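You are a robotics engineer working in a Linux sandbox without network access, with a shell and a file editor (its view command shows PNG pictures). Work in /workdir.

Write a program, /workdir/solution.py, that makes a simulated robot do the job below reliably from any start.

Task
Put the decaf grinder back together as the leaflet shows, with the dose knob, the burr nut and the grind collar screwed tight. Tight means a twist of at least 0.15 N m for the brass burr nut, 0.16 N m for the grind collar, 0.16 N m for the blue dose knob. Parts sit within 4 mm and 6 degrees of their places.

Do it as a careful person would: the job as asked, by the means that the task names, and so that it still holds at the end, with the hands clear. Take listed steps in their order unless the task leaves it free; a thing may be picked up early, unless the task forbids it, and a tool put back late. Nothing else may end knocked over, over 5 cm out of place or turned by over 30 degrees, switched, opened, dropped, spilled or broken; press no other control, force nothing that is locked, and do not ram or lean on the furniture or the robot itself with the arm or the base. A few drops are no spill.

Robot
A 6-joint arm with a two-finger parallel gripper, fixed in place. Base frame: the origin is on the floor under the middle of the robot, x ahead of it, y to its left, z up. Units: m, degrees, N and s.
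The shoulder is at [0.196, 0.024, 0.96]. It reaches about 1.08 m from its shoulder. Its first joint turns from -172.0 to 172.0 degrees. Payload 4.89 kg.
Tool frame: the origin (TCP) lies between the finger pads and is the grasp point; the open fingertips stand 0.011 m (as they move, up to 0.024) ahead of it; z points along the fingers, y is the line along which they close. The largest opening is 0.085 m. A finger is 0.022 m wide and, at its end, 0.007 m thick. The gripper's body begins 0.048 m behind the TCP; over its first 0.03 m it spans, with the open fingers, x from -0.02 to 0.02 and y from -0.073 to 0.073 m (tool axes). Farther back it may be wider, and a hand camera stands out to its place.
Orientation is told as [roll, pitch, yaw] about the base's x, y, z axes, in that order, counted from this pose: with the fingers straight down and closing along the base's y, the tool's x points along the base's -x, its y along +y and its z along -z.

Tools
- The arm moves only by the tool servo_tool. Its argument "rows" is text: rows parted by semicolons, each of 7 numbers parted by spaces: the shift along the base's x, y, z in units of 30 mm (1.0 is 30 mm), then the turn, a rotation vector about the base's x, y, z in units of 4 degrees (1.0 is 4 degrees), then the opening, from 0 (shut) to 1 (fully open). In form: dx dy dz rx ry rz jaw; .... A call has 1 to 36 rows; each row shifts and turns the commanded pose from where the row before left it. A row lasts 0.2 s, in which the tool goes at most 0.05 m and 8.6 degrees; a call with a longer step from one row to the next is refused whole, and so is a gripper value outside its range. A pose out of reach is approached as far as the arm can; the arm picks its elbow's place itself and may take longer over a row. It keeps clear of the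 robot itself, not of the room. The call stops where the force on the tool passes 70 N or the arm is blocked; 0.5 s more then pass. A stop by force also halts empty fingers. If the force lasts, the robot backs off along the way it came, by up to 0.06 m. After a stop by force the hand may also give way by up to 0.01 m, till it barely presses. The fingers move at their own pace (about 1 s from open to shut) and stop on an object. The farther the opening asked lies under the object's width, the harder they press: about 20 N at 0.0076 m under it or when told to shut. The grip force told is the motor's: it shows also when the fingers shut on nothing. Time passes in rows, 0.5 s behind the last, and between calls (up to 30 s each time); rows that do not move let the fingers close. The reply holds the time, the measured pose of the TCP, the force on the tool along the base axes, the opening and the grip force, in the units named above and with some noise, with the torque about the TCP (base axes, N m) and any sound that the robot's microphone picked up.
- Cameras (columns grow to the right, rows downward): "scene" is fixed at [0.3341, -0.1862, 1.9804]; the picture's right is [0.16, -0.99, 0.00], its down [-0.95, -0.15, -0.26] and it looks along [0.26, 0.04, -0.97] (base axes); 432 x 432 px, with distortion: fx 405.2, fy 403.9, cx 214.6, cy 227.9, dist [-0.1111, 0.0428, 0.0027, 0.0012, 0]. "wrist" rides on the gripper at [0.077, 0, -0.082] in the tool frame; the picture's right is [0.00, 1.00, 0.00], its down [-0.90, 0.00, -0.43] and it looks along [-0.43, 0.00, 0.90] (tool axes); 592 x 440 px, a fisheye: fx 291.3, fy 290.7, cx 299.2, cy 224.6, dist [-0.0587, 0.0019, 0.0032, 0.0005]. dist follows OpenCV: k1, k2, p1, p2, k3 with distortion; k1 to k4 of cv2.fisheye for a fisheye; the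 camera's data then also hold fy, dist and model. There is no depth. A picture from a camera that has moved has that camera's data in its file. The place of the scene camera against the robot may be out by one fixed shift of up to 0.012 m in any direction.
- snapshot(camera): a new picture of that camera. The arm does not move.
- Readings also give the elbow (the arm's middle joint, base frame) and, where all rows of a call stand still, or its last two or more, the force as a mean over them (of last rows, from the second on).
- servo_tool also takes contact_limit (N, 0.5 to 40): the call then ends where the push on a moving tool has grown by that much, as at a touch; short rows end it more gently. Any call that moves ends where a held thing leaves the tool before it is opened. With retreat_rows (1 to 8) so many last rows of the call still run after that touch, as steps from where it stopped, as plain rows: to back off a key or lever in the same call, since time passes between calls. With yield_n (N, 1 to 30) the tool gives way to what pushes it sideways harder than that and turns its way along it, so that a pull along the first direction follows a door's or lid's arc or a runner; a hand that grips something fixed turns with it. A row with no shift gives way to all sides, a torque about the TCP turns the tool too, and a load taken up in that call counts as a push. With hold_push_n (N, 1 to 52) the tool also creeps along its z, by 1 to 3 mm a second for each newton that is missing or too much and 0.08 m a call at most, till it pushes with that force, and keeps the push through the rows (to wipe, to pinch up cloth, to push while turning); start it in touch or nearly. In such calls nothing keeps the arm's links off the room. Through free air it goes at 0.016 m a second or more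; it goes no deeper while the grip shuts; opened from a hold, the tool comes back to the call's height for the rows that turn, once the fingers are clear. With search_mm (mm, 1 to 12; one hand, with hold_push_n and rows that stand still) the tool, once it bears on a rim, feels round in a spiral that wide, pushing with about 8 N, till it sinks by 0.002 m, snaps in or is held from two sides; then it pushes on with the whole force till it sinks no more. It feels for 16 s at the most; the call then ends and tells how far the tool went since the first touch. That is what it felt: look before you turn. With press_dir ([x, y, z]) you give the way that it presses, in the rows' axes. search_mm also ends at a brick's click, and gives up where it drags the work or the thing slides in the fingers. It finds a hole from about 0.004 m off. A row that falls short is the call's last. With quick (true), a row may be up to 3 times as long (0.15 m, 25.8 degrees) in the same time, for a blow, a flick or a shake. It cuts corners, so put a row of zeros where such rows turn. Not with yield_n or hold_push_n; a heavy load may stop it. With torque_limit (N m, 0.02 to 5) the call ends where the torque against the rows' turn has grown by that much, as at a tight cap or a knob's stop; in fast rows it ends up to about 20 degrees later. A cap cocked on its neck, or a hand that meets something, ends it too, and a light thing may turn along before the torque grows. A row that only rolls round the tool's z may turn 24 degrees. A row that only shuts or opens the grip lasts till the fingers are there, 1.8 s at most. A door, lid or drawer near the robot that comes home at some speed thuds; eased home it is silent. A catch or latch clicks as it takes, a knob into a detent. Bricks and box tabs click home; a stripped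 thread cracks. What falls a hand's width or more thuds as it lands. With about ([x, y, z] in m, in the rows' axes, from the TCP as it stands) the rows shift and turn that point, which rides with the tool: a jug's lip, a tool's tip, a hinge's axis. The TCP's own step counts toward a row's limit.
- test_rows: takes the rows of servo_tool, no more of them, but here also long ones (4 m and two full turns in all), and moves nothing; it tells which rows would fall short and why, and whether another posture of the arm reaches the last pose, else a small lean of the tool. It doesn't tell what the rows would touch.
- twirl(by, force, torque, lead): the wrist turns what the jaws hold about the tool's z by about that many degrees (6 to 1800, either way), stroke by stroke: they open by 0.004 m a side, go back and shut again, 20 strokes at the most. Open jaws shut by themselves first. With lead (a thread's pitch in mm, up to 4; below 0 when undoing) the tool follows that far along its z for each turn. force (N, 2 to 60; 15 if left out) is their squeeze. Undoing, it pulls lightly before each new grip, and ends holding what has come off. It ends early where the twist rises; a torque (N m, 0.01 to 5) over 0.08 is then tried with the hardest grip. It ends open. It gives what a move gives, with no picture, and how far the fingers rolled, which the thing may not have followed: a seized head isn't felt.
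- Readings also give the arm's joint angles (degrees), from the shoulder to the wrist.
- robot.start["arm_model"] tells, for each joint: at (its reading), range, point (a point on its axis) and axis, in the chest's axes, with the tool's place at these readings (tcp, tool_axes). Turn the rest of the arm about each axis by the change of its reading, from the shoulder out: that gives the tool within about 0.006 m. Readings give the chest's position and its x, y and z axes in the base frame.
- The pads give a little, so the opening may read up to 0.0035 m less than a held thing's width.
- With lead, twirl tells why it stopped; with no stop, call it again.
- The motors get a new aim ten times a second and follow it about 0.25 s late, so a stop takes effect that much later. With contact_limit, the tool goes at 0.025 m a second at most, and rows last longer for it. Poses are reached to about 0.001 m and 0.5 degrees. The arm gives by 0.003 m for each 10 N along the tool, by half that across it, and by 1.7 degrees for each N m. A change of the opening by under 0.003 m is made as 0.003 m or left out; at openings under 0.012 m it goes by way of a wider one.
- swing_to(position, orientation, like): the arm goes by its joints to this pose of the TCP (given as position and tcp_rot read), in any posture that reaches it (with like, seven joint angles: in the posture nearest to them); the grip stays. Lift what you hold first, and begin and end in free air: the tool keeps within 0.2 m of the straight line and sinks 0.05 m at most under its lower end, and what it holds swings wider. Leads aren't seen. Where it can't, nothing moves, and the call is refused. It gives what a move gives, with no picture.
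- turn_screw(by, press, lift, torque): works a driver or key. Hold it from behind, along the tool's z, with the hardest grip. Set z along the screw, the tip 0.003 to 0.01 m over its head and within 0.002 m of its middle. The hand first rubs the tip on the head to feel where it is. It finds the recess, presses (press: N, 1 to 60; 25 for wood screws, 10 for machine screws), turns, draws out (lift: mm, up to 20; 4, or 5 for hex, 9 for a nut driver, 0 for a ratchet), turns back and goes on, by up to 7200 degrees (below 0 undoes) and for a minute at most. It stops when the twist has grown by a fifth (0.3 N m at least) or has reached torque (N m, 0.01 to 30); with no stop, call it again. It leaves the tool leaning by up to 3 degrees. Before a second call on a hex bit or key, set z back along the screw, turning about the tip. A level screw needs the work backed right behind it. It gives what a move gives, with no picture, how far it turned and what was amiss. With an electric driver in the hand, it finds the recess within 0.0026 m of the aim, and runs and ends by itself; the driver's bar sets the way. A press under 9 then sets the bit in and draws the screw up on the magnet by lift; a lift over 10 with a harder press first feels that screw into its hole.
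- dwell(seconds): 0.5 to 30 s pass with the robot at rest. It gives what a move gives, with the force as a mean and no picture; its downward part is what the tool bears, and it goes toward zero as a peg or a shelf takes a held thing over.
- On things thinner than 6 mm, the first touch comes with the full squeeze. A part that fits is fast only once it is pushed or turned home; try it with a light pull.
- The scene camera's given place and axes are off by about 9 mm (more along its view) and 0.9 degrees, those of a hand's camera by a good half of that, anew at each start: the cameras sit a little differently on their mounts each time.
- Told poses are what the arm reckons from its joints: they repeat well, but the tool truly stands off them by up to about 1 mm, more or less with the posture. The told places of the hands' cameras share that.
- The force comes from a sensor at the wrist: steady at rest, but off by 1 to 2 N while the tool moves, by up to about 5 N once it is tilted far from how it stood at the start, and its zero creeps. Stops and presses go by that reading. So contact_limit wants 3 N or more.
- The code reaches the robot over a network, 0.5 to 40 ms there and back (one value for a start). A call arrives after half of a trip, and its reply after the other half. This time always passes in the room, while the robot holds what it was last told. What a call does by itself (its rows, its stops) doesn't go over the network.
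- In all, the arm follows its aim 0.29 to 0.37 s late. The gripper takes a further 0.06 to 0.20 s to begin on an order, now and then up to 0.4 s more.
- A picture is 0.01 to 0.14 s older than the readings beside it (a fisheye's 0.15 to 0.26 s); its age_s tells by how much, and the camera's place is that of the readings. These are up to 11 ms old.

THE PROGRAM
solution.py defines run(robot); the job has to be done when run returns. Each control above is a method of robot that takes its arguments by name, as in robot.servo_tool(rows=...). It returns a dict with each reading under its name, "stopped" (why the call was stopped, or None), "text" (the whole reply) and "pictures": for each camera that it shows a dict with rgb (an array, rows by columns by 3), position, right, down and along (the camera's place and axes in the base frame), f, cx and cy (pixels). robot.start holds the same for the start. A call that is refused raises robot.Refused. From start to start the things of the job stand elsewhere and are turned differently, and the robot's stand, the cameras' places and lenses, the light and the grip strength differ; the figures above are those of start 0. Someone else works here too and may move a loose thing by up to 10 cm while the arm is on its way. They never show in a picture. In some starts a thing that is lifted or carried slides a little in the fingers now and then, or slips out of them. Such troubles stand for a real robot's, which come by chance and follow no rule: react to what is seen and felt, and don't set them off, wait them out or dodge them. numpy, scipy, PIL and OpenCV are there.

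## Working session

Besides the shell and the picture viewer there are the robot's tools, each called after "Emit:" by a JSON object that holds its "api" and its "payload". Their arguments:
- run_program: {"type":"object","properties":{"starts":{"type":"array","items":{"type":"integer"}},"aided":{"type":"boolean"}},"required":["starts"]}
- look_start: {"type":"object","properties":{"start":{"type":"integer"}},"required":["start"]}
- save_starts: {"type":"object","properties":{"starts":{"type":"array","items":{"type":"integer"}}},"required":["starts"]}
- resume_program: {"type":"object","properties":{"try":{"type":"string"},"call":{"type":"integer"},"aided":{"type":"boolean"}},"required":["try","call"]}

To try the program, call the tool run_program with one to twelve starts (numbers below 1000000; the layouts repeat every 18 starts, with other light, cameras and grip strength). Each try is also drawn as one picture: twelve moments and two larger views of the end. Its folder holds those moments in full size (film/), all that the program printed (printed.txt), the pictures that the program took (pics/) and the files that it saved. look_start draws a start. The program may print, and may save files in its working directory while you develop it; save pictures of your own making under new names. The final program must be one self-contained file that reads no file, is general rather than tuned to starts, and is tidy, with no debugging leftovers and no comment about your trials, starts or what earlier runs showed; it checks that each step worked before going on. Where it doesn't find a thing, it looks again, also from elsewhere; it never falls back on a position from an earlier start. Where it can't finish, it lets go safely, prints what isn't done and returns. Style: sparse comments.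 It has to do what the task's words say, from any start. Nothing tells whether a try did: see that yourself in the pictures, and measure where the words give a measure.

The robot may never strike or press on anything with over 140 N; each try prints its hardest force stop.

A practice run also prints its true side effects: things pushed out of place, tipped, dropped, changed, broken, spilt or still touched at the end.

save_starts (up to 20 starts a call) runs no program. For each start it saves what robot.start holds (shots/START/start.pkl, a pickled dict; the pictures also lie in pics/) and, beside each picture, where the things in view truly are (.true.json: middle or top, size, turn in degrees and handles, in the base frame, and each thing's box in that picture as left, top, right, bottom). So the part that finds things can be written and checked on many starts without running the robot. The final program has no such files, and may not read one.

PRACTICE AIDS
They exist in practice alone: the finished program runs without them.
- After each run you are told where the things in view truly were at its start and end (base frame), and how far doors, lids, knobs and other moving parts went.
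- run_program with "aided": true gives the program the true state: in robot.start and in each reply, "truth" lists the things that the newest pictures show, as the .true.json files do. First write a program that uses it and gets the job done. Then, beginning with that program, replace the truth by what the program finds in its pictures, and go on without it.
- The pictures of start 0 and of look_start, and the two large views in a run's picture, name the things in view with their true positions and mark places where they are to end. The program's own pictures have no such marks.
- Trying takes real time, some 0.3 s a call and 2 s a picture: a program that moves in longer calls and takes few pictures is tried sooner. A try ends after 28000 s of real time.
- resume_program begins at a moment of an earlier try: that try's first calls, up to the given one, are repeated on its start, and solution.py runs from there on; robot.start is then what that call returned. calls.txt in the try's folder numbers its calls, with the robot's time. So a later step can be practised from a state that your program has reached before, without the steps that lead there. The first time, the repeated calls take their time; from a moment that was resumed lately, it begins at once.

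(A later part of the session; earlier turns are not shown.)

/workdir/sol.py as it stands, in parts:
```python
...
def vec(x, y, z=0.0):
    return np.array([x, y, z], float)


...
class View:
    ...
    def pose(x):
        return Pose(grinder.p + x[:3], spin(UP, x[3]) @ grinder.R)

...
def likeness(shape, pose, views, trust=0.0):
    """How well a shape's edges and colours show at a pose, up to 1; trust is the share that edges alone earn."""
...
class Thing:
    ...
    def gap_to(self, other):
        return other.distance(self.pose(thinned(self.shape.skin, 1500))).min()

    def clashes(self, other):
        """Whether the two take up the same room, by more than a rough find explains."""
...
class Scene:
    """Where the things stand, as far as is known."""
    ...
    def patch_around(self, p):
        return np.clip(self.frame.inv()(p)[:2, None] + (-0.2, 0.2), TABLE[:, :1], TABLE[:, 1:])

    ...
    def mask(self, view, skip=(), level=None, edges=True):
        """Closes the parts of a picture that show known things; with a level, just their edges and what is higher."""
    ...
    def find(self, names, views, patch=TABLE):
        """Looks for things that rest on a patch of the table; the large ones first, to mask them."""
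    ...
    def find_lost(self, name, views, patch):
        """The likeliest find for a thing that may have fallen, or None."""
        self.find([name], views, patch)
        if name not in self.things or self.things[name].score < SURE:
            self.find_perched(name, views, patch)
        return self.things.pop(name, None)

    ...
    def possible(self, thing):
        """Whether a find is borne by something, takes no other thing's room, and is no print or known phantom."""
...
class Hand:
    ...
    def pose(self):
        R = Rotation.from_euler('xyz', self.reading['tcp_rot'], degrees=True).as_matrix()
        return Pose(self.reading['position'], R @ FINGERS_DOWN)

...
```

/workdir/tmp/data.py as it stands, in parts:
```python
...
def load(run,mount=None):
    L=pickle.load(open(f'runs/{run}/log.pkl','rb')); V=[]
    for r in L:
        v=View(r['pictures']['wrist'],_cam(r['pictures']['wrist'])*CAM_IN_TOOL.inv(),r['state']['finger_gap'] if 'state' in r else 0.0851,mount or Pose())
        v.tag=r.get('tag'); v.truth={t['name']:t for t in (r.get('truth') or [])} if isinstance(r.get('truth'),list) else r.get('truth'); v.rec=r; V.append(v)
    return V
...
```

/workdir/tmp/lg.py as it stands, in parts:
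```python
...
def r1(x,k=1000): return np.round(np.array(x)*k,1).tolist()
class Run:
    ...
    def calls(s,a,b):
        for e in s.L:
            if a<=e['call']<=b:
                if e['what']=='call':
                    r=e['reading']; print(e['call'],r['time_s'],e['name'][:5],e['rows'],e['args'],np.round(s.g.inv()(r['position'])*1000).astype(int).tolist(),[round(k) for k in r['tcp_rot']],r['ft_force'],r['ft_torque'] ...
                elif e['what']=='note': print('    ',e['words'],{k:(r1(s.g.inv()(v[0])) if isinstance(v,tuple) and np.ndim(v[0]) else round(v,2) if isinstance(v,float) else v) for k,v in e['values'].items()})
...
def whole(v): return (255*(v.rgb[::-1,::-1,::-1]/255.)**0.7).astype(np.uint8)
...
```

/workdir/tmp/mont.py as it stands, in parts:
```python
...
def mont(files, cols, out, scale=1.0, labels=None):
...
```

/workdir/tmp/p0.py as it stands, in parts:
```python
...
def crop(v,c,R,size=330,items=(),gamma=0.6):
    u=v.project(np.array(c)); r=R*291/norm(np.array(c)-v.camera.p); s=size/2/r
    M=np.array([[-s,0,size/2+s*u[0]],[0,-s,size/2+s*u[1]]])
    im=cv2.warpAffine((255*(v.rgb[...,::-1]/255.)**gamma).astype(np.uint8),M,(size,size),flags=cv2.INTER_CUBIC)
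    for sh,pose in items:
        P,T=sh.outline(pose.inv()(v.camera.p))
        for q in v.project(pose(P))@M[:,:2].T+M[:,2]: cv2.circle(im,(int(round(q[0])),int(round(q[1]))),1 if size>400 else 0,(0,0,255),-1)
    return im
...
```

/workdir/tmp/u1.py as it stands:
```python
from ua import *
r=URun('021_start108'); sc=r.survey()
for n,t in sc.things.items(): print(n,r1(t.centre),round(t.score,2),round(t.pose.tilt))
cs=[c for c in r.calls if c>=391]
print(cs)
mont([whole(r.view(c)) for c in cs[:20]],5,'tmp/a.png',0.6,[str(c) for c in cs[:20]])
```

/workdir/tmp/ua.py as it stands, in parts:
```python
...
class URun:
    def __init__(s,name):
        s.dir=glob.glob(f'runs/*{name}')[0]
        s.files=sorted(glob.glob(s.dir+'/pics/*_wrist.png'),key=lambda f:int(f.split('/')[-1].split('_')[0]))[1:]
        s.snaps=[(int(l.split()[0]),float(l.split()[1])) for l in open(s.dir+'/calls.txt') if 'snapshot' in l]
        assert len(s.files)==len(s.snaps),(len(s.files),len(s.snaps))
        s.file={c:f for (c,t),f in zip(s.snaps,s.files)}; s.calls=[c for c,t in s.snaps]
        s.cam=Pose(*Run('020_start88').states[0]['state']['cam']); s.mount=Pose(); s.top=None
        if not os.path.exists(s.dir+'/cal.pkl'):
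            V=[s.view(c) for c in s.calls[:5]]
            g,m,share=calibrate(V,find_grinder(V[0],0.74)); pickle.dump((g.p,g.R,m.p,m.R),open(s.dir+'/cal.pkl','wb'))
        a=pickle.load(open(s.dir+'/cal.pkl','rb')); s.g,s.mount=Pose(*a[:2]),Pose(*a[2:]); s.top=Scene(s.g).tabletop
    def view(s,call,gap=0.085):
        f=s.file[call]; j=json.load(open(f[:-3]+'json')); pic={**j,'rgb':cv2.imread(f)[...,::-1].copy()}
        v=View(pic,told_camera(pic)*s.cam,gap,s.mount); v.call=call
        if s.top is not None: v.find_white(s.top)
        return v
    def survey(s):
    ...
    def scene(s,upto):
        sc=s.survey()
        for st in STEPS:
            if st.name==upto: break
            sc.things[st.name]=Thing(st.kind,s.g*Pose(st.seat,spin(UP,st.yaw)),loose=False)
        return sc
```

View /workdir/tmp/a.png

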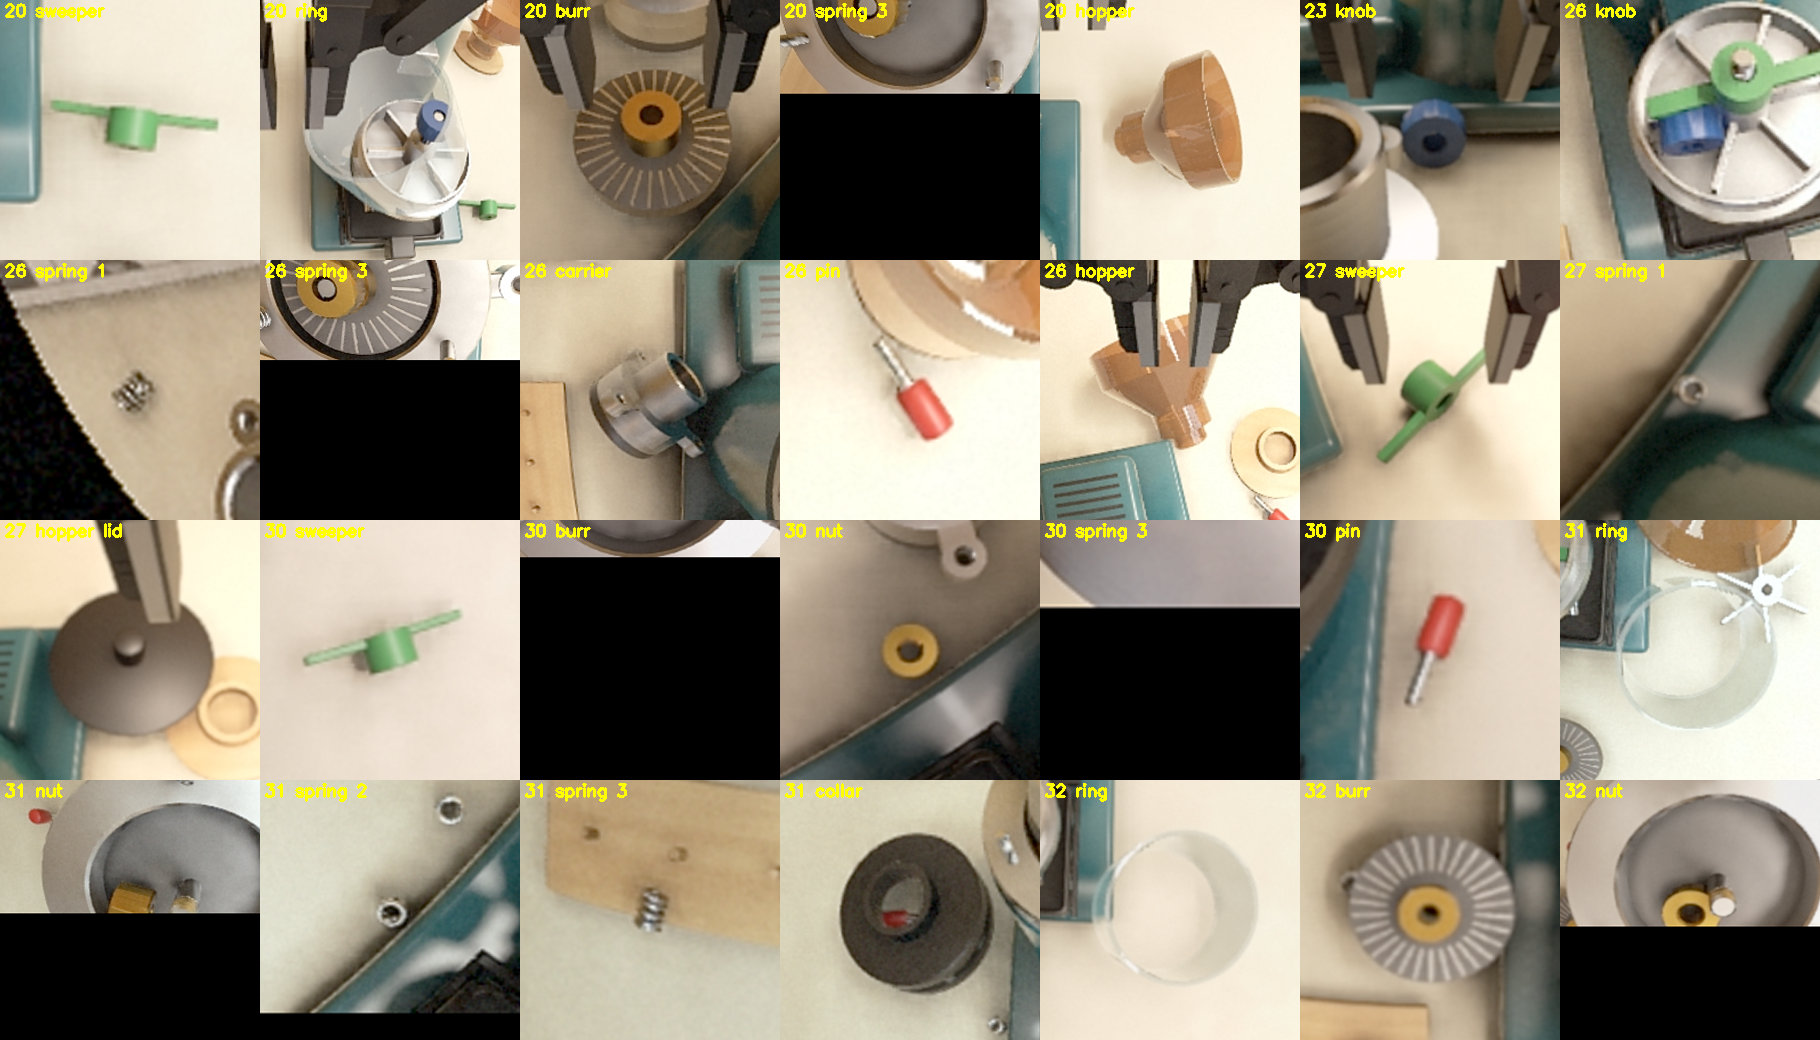

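```bash
cd /workdir && python3 tmp/u1.py
```

```text
Traceback (most recent call last):
  File "/workdir/tmp/u1.py", line 2, in <module>
    r=URun('021_start108'); sc=r.survey()
  File "/workdir/tmp/ua.py", line 14, in __init__
    g,m,share=calibrate(V,find_grinder(V[0],0.74)); pickle.dump((g.p,g.R,m.p,m.R),open(s.dir+'/cal.pkl','wb'))
              ~~~~~~~~~^^^^^^^^^^^^^^^^^^^^^^^^^^^
  File "/workdir/sol.py", line 576, in calibrate
    x, share = fit_edges(targets, np.zeros(10), spread, (16, 14, 12, 10, 8, 6, 4, 3, 2, 1.5, 1.5))
               ~~~~~~~~~^^^^^^^^^^^^^^^^^^^^^^^^^^^^^^^^^^^^^^^^^^^^^^^^^^^^^^^^^^^^^^^^^^^^^^^^^^
  File "/workdir/sol.py", line 498, in fit_edges
    pose = place(x)
  File "/workdir/sol.py", line 573, in <lambda>
    targets += [(v, lambda q, v=v: (v.told * mount(q)).inv() * pose(q), GRINDER.outline, v.free),
                                                               ~~~~^^^
  File "/workdir/sol.py", line 569, in pose
    return Pose(grinder.p + x[:3], spin(UP, x[3]) @ grinder.R)
                ^^^^^^^^^
AttributeError: 'NoneType' object has no attribute 'p'
```

View /workdir/tmp/a.png

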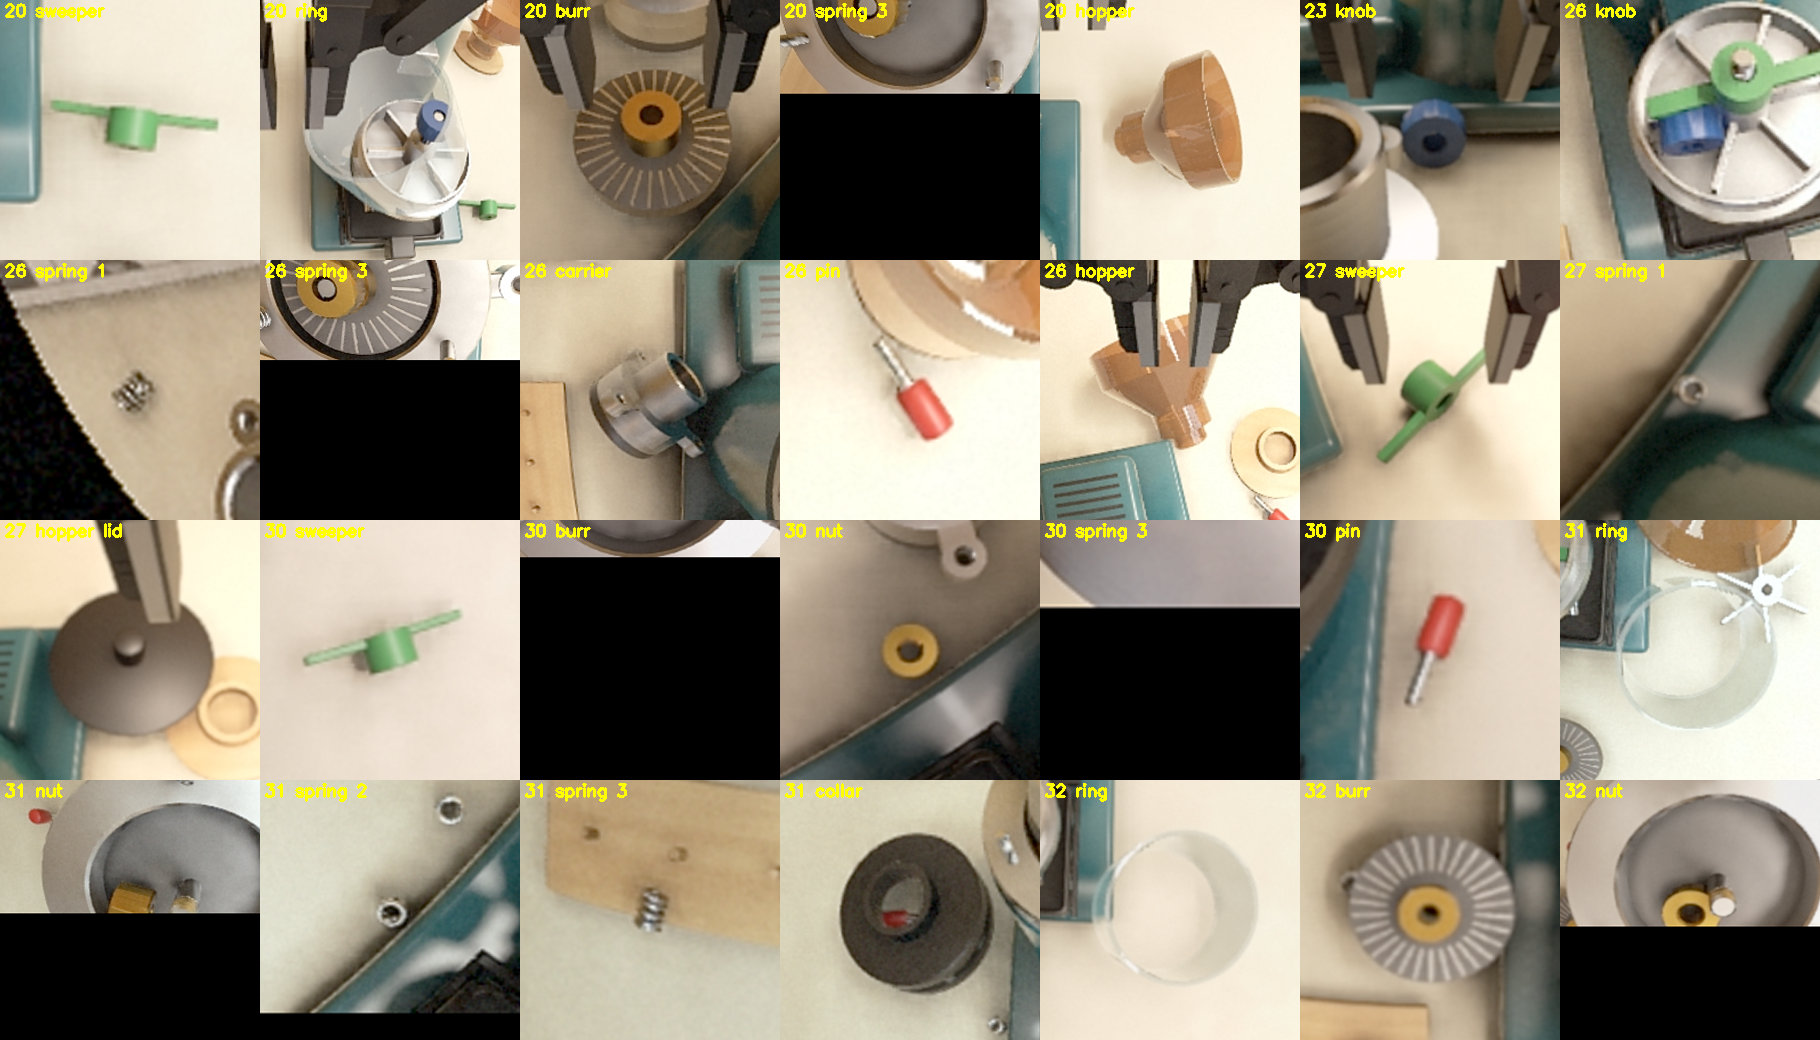

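```bash
cd /workdir && for f in $(ls runs/021_start108/pics/*wrist.json | head -26); do echo $f $(cut -c1-45 $f); done; head -12 runs/021_start108/calls.txt; for s in 100 101 102 103 104 105 106 107 109; do echo $s $(cut -c1-45 runs/021_start$s/pics/004_wrist.json); done
```

```text
runs/021_start108/pics/000_wrist.json {"position": [0.4746, -0.0765, 1.2987], "righ
runs/021_start108/pics/002_wrist.json {"position": [0.5435, -0.119, 1.2806], "right
runs/021_start108/pics/004_wrist.json {"position": [0.5548, -0.3605, 1.2806], "righ
runs/021_start108/pics/007_wrist.json {"position": [0.6578, -0.1866, 1.1205], "righ
runs/021_start108/pics/009_wrist.json {"position": [0.5835, -0.1092, 1.12], "right"
runs/021_start108/pics/012_wrist.json {"position": [0.6608, -0.0336, 1.1215], "righ
runs/021_start108/pics/014_wrist.json {"position": [0.4914, -0.1088, 1.0493], "righ
runs/021_start108/pics/017_wrist.json {"position": [0.4737, 0.0308, 1.1012], "right
runs/021_start108/pics/019_wrist.json {"position": [0.4729, 0.2798, 1.0995], "right
runs/021_start108/pics/021_wrist.json {"position": [0.6941, 0.2802, 1.1], "right":
runs/021_start108/pics/024_wrist.json {"position": [0.6928, 0.0299, 1.0998], "right
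runs/021_start108/pics/026_wrist.json {"position": [0.6935, -0.229, 1.0999], "right
runs/021_start108/pics/029_wrist.json {"position": [0.694, -0.4792, 1.0993], "right
runs/021_start108/pics/031_wrist.json {"position": [0.4741, -0.4799, 1.1004], "righ
runs/021_start108/pics/033_wrist.json {"position": [0.4738, -0.2298, 1.0996], "righ
runs/021_start108/pics/036_wrist.json {"position": [0.4336, 0.0711, 1.1], "right":
runs/021_start108/pics/038_wrist.json {"position": [0.4342, 0.3204, 1.1001], "right
runs/021_start108/pics/040_wrist.json {"position": [0.6535, 0.3199, 1.0991], "right
runs/021_start108/pics/043_wrist.json {"position": [0.6535, 0.0699, 1.1002], "right
runs/021_start108/pics/045_wrist.json {"position": [0.6534, -0.1892, 1.0997], "righ
runs/021_start108/pics/048_wrist.json {"position": [0.6545, -0.4395, 1.0999], "righ
runs/021_start108/pics/050_wrist.json {"position": [0.4337, -0.4378, 1.0997], "righ
runs/021_start108/pics/052_wrist.json {"position": [0.4334, -0.191, 1.1003], "right
runs/021_start108/pics/055_wrist.json {"position": [0.4914, -0.3914, 0.9693], "righ
runs/021_start108/pics/058_wrist.json {"position": [0.4966, -0.5774, 0.8508], "righ
runs/021_start108/pics/062_wrist.json {"position": [0.4988, -0.5657, 0.8202], "righ
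1 1.7 s servo_tool
2 1.7 s snapshot
3 4.6 s servo_tool
4 4.7 s snapshot
5 9.7 s servo_tool
6 9.7 s snapshot
7 13.3 s servo_tool
8 13.4 s snapshot
9 17.1 s servo_tool
10 17.1 s snapshot
11 21.2 s servo_tool
12 21.2 s snapshot
100
101
102
103
104
105
106
107
109cut: runs/021_start100/pics/004_wrist.json: No such file or directory
cut: runs/021_start101/pics/004_wrist.json: No such file or directory
cut: runs/021_start102/pics/004_wrist.json: No such file or directory
cut: runs/021_start103/pics/004_wrist.json: No such file or directory
cut: runs/021_start104/pics/004_wrist.json: No such file or directory
cut: runs/021_start105/pics/004_wrist.json: No such file or directory
cut: runs/021_start106/pics/004_wrist.json: No such file or directory
cut: runs/021_start107/pics/004_wrist.json: No such file or directory
cut: runs/021_start109/pics/004_wrist.json: No such file or directory
```

View /workdir/runs/021_start108/pics/002_wrist.png

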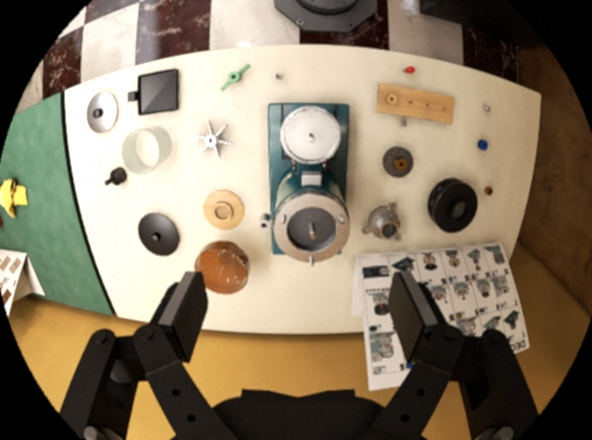

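```bash
cd /workdir && python3 - <<'E'
import re
s=open('tmp/ua.py').read()
s=s.replace("""        if not os.path.exists(s.dir+'/cal.pkl'):""","""        while json.load(open(s.file[s.calls[1]][:-3]+'json'))['position'][2]>1.25: s.calls.pop(0)
        if not os.path.exists(s.dir+'/cal.pkl'):""")
open('tmp/ua.py','w').write(s)
E
python3 tmp/u1.py && echo done
```

```text
second pass for ['spring 3']
grinder [706.8, -102.4, 847.1] 0.0 0
leaflet [962.2, 249.7, 876.8] 0.0 0
wall [1177.5, -100.1, 1138.8] 0.0 0
hopper lid [823.3, -445.0, 752.0] 0.9 0
collar [743.9, 222.5, 767.6] 0.82 0
burr [658.5, 79.6, 751.4] 0.81 0
pan [503.2, -408.2, 751.0] 0.8 0
hopper [855.7, -269.5, 788.6] 0.75 0
board [534.4, 114.9, 749.8] 0.68 0
ring [617.0, -424.1, 769.7] 0.57 0
carrier [794.5, 68.5, 765.9] 0.48 0
star [613.8, -282.9, 751.7] 0.44 0
doser lid [519.2, -560.1, 752.9] 0.81 0
knob [600.5, 289.6, 745.0] 0.87 0
nut [708.0, 331.2, 745.2] 0.87 0
guard [674.1, -525.9, 768.2] 0.81 0
pin [470.5, 83.3, 761.1] 0.77 0
stand [764.3, -274.3, 745.1] 0.77 0
sweeper [494.2, -237.7, 746.5] 0.68 0
spring 1 [497.5, -156.5, 746.8] 0.55 0
spring 2 [515.0, 294.2, 746.8] 0.44 0
spring 3 [905.4, 184.6, 746.8] 0.4 0
[391, 393, 395, 397, 399, 403, 410, 412, 414, 418, 423, 425, 427, 429, 431, 433, 435, 437, 439, 441, 443, 445, 447, 449, 451, 453, 455, 457, 459]
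done
```

View /workdir/tmp/a.png

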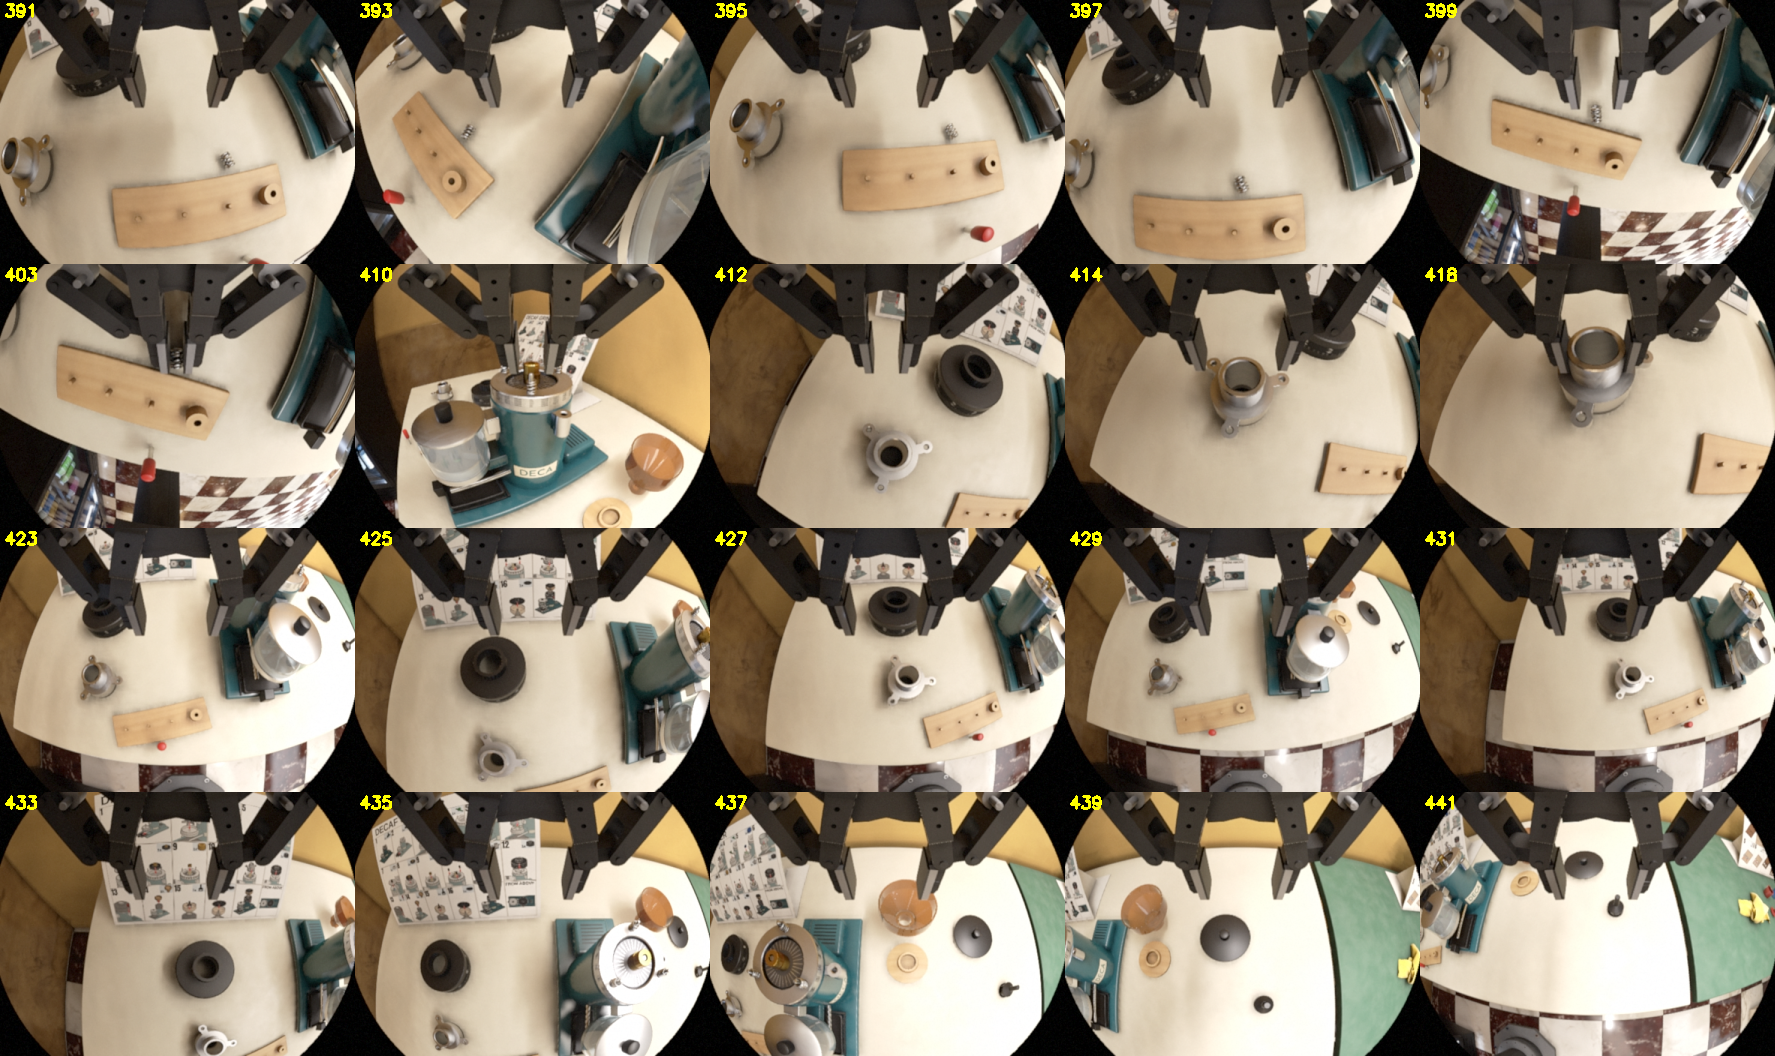

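```bash
cd /workdir && cat > tmp/u2.py <<'E'
from ua import *
r=URun('021_start108'); sc=r.scene('carrier'); sc.things.pop('carrier')
V=[r.view(c,0.049) for c in (423,425,427)]
_ad=Scene.admit
def admit(self,names,found):
    found=list(found)
    for t in sorted(found,key=lambda t:-t.score)[:5]: print('  ',t.kind,r1(t.pose.p),round(t.pose.tilt),round(t.pose.yaw),round(t.score,2),t.perched,self.possible(t))
    print(); admit.best=max(found,key=lambda t:t.score); admit.all.append(admit.best); return _ad(self,names,found)
admit.all=[]
Scene.admit=admit
t=sc.find_lost('carrier',V,sc.patch_around(vec(0.6,0.15,0.76)))
print(t)
b=admit.all[0]
for v in V: sc.mask(v); print(likeness(b.shape,b.pose,[v]))
mont([crop(v,b.centre,0.06,500,[(b.shape,b.pose)]) for v in V]+[crop(v,b.centre,0.06,500) for v in V],3,'tmp/a.png',1)
E
python3 tmp/u2.py
```

```text
   carrier [582.6, 208.1, 739.4] 0 27 0.5 False False
   carrier [520.9, 27.6, 746.9] 0 97 0.08 False False
   carrier [566.1, 205.9, 739.0] 0 108 0.04 False False

   carrier [582.6, 208.1, 739.4] 0 27 0.5 False False
   carrier [520.9, 27.6, 746.9] 0 97 0.08 False False
   carrier [568.1, -26.9, 738.8] 0 12 0.07 False True
   carrier [566.1, 205.9, 739.0] 0 108 0.04 False False
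   carrier [553.2, 242.2, 738.8] 0 35 0.04 False True

   carrier [582.7, 208.1, 739.4] 0 -93 0.51 False False
   carrier [582.7, 208.1, 739.4] 0 147 0.51 False False
   carrier [582.6, 208.1, 739.4] 0 27 0.5 False False
   carrier [582.6, 208.1, 739.4] 0 27 0.5 False False
   carrier [614.2, 20.3, 790.0] 75 -9 0.32 True False

None
0.505871191879032
0.48328730372007994
0.49802622661370344
```

```bash
cd /workdir && cat >> tmp/u2.py <<'E'
print(sc.table,b.bottom,[ (n,b.clashes(o),round(b.gap_to(o)*1000)) for n,o in sc.things.items()])
E
python3 tmp/u2.py | tail -1
```

```text
0.7388432674335795 0.7393788447346001 [('grinder', False, 183), ('leaflet', False, 225), ('wall', False, 505), ('hopper lid', False, 592), ('collar', False, 56), ('burr', False, 298), ('pan', False, 213), ('hopper', False, 454), ('board', True, -4), ('ring', False, 222), ('star', False, 231), ('doser lid', False, 247), ('knob', False, 270), ('nut', False, 330), ('guard', False, 669), ('pin', False, 122), ('stand', False, 423), ('sweeper', False, 242), ('spring 1', False, 349), ('spring 2', False, 292), ('spring 3', False, 352)]
```

```bash
cd /workdir && cat > tmp/u3.py <<'E'
from ua import *
r=URun('021_start108'); sc=r.scene('carrier'); old=sc.things.pop('board'); sc.things.pop('carrier')
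V=[r.view(c,0.049) for c in (423,425,427)]
sc.find(['board'],V); b=sc.things['board']; print(r1(old.centre),old.pose.yaw,r1(b.centre),b.pose.yaw,b.score)
cs=[c for c in r.calls if 268<=c<=399]
print(cs,len(cs))
mont([whole(r.view(c)) for c in cs[:30]],6,'tmp/a.png',0.52,[str(c) for c in cs[:30]])
mont([whole(r.view(c)) for c in cs[30:]],6,'tmp/b.png',0.52,[str(c) for c in cs[30:]])
E
python3 tmp/u3.py
```

```text
[534.4, 114.9, 749.8] -92.04655553218096 [508.6, 89.7, 749.9] -76.64083900837694 0.627318875557496
[268, 271, 278, 280, 282, 284, 286, 288, 290, 292, 294, 296, 298, 300, 302, 304, 306, 308, 310, 312, 318, 323, 325, 327, 329, 331, 333, 335, 337, 339, 341, 343, 345, 347, 350, 353, 359, 361, 363, 365, 367, 369, 371, 373, 375, 377, 379, 381, 383, 385, 387, 389, 391, 393, 395, 397, 399] 57
```

View /workdir/tmp/a.png

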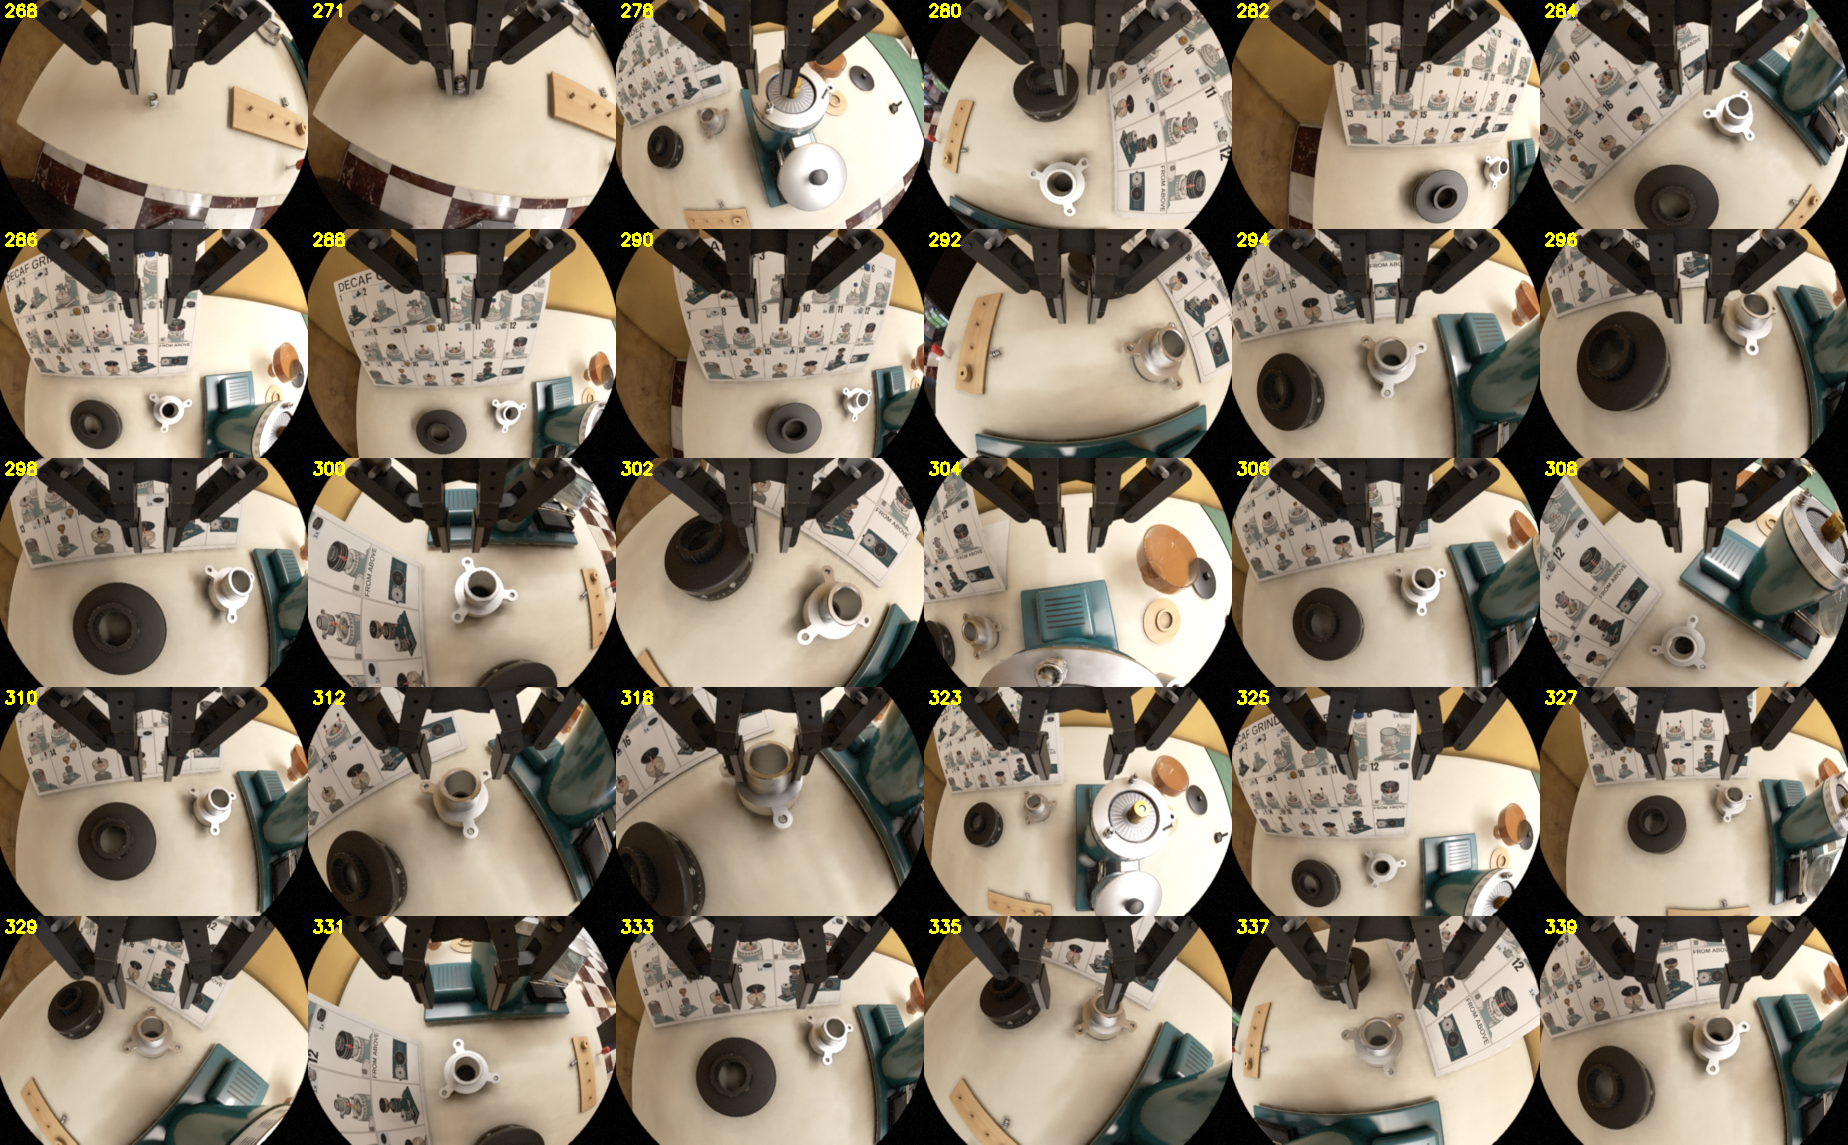

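View /workdir/tmp/b.png

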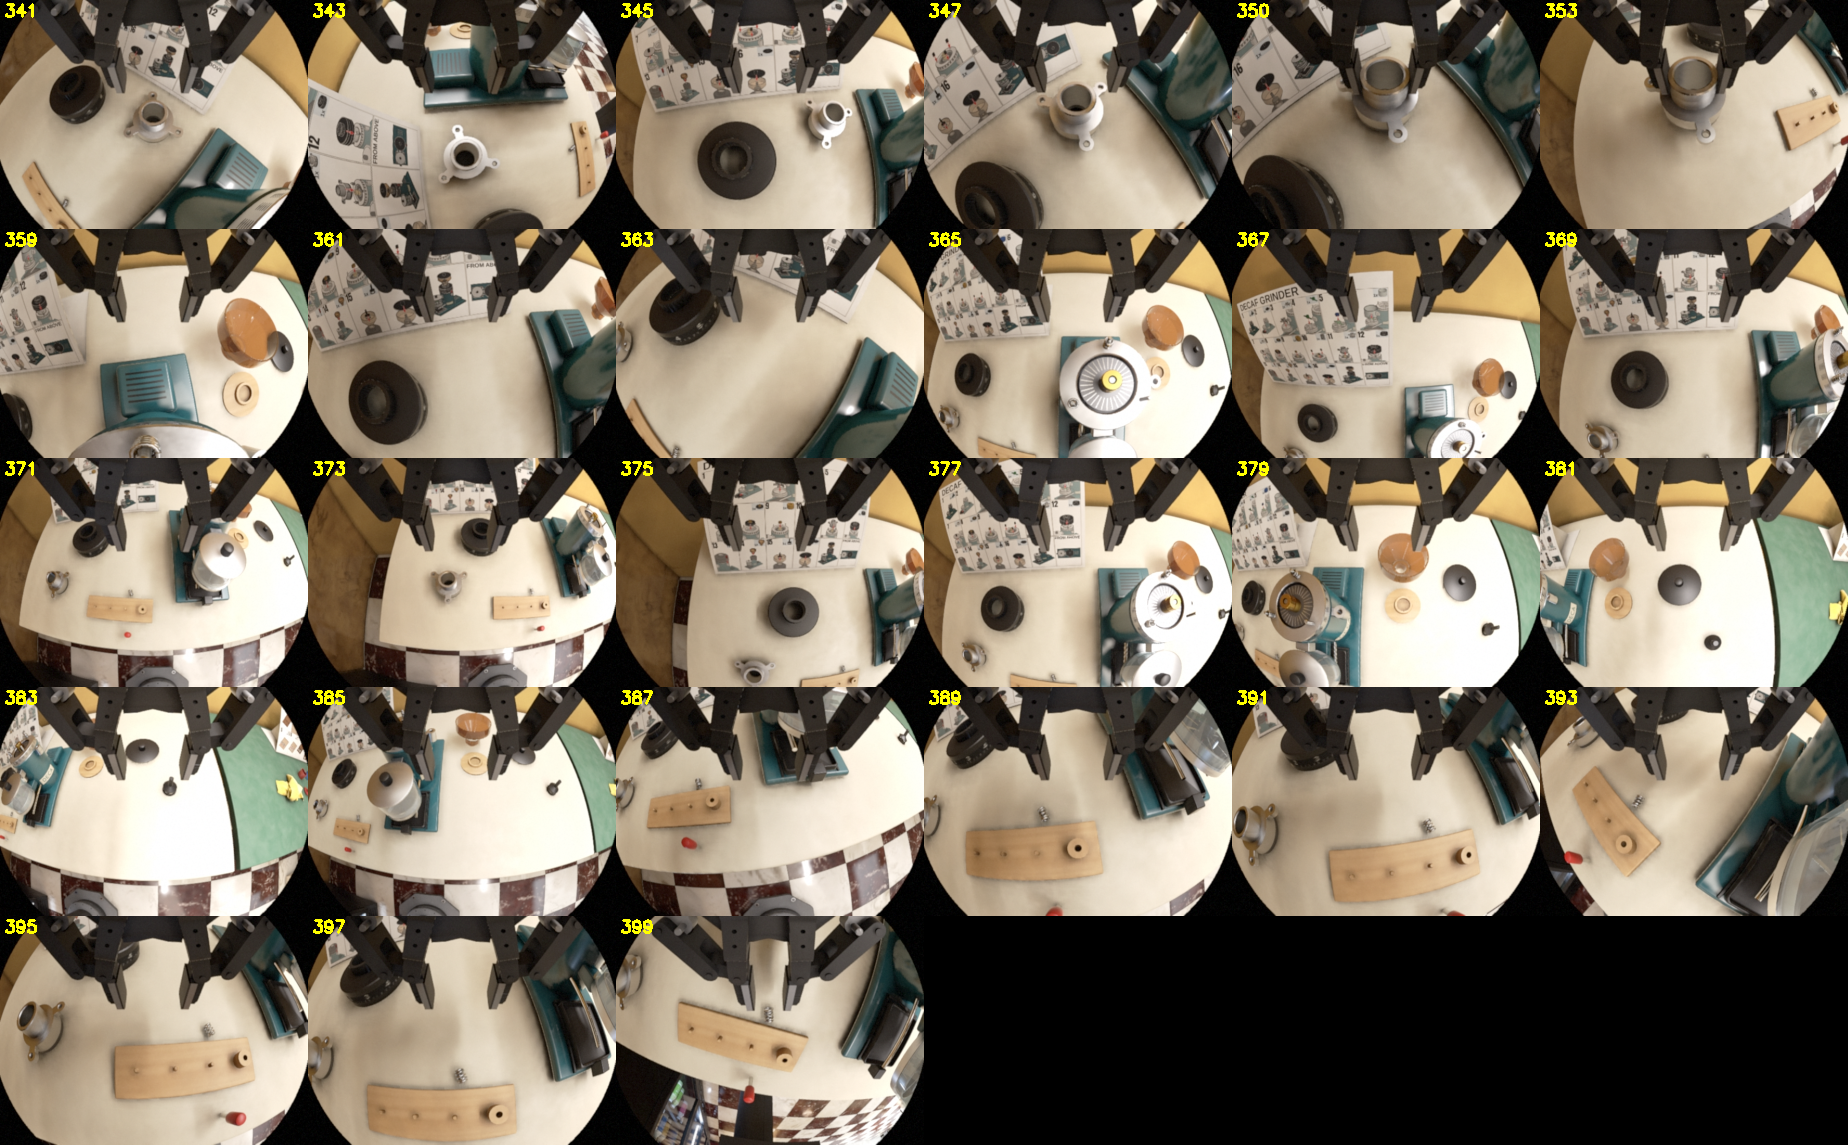

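```bash
cd /workdir
cat > tmp/u4.py <<'E'
from ua import *
r=URun('021_start100'); sc=r.survey()
for n,t in sc.things.items(): print(n,r1(t.centre),round(t.score,2),round(t.pose.tilt))
T=dict(r.snaps)
cs=[c for c in r.calls if T[c]>840]
print(cs,len(cs))
mont([whole(r.view(c)) for c in cs[:30]],6,'tmp/a.png',0.52,[str(c) for c in cs[:30]])
mont([whole(r.view(c)) for c in cs[30:60]],6,'tmp/b.png',0.52,[str(c) for c in cs[30:60]])
E
python3 tmp/u4.py
```

```text
grinder [756.6, -1.9, 847.2] 0.0 0
leaflet [1013.3, 349.3, 876.9] 0.0 0
wall [1227.4, -1.3, 1138.9] 0.0 0
hopper lid [941.1, -329.0, 752.6] 0.87 0
doser lid [646.7, -443.6, 752.4] 0.84 0
burr [703.3, 183.3, 751.3] 0.83 0
collar [807.4, 322.2, 767.6] 0.81 0
pan [520.1, -275.6, 751.1] 0.76 0
board [604.6, 190.4, 750.0] 0.69 0
hopper [936.3, -104.7, 776.8] 0.66 61
ring [682.4, -262.2, 769.7] 0.55 0
carrier [834.9, 177.9, 766.0] 0.48 0
star [666.3, -143.2, 751.5] 0.43 0
knob [535.5, 192.9, 745.0] 0.86 0
guard [815.8, -361.8, 768.4] 0.8 0
pin [544.2, 115.0, 761.3] 0.79 0
nut [665.2, 299.5, 745.1] 0.78 0
stand [839.9, -188.2, 745.1] 0.77 0
sweeper [580.3, -148.9, 747.0] 0.66 0
spring 1 [539.2, 257.2, 746.9] 0.65 0
spring 2 [689.8, 374.8, 746.9] 0.63 0
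spring 3 [783.1, 114.5, 746.9] 0.54 0
[285, 287, 289, 293, 298, 300, 302, 304, 306, 308, 310, 316, 320, 322, 324, 326, 328, 330, 332, 334, 336, 338, 340, 342, 344, 350, 354, 356, 358, 360, 362, 364, 368, 370, 372, 374, 376, 378, 380, 382, 384, 386, 388, 390, 394, 396, 398, 400, 402, 404, 406, 408, 410, 412, 414, 416, 418, 420, 422, 426, 428, 430, 432, 434, 436, 438, 440, 442, 444, 446, 448, 452, 454, 456, 458, 460, 462, 464, 466, 468, 470, 472, 474] 83
```

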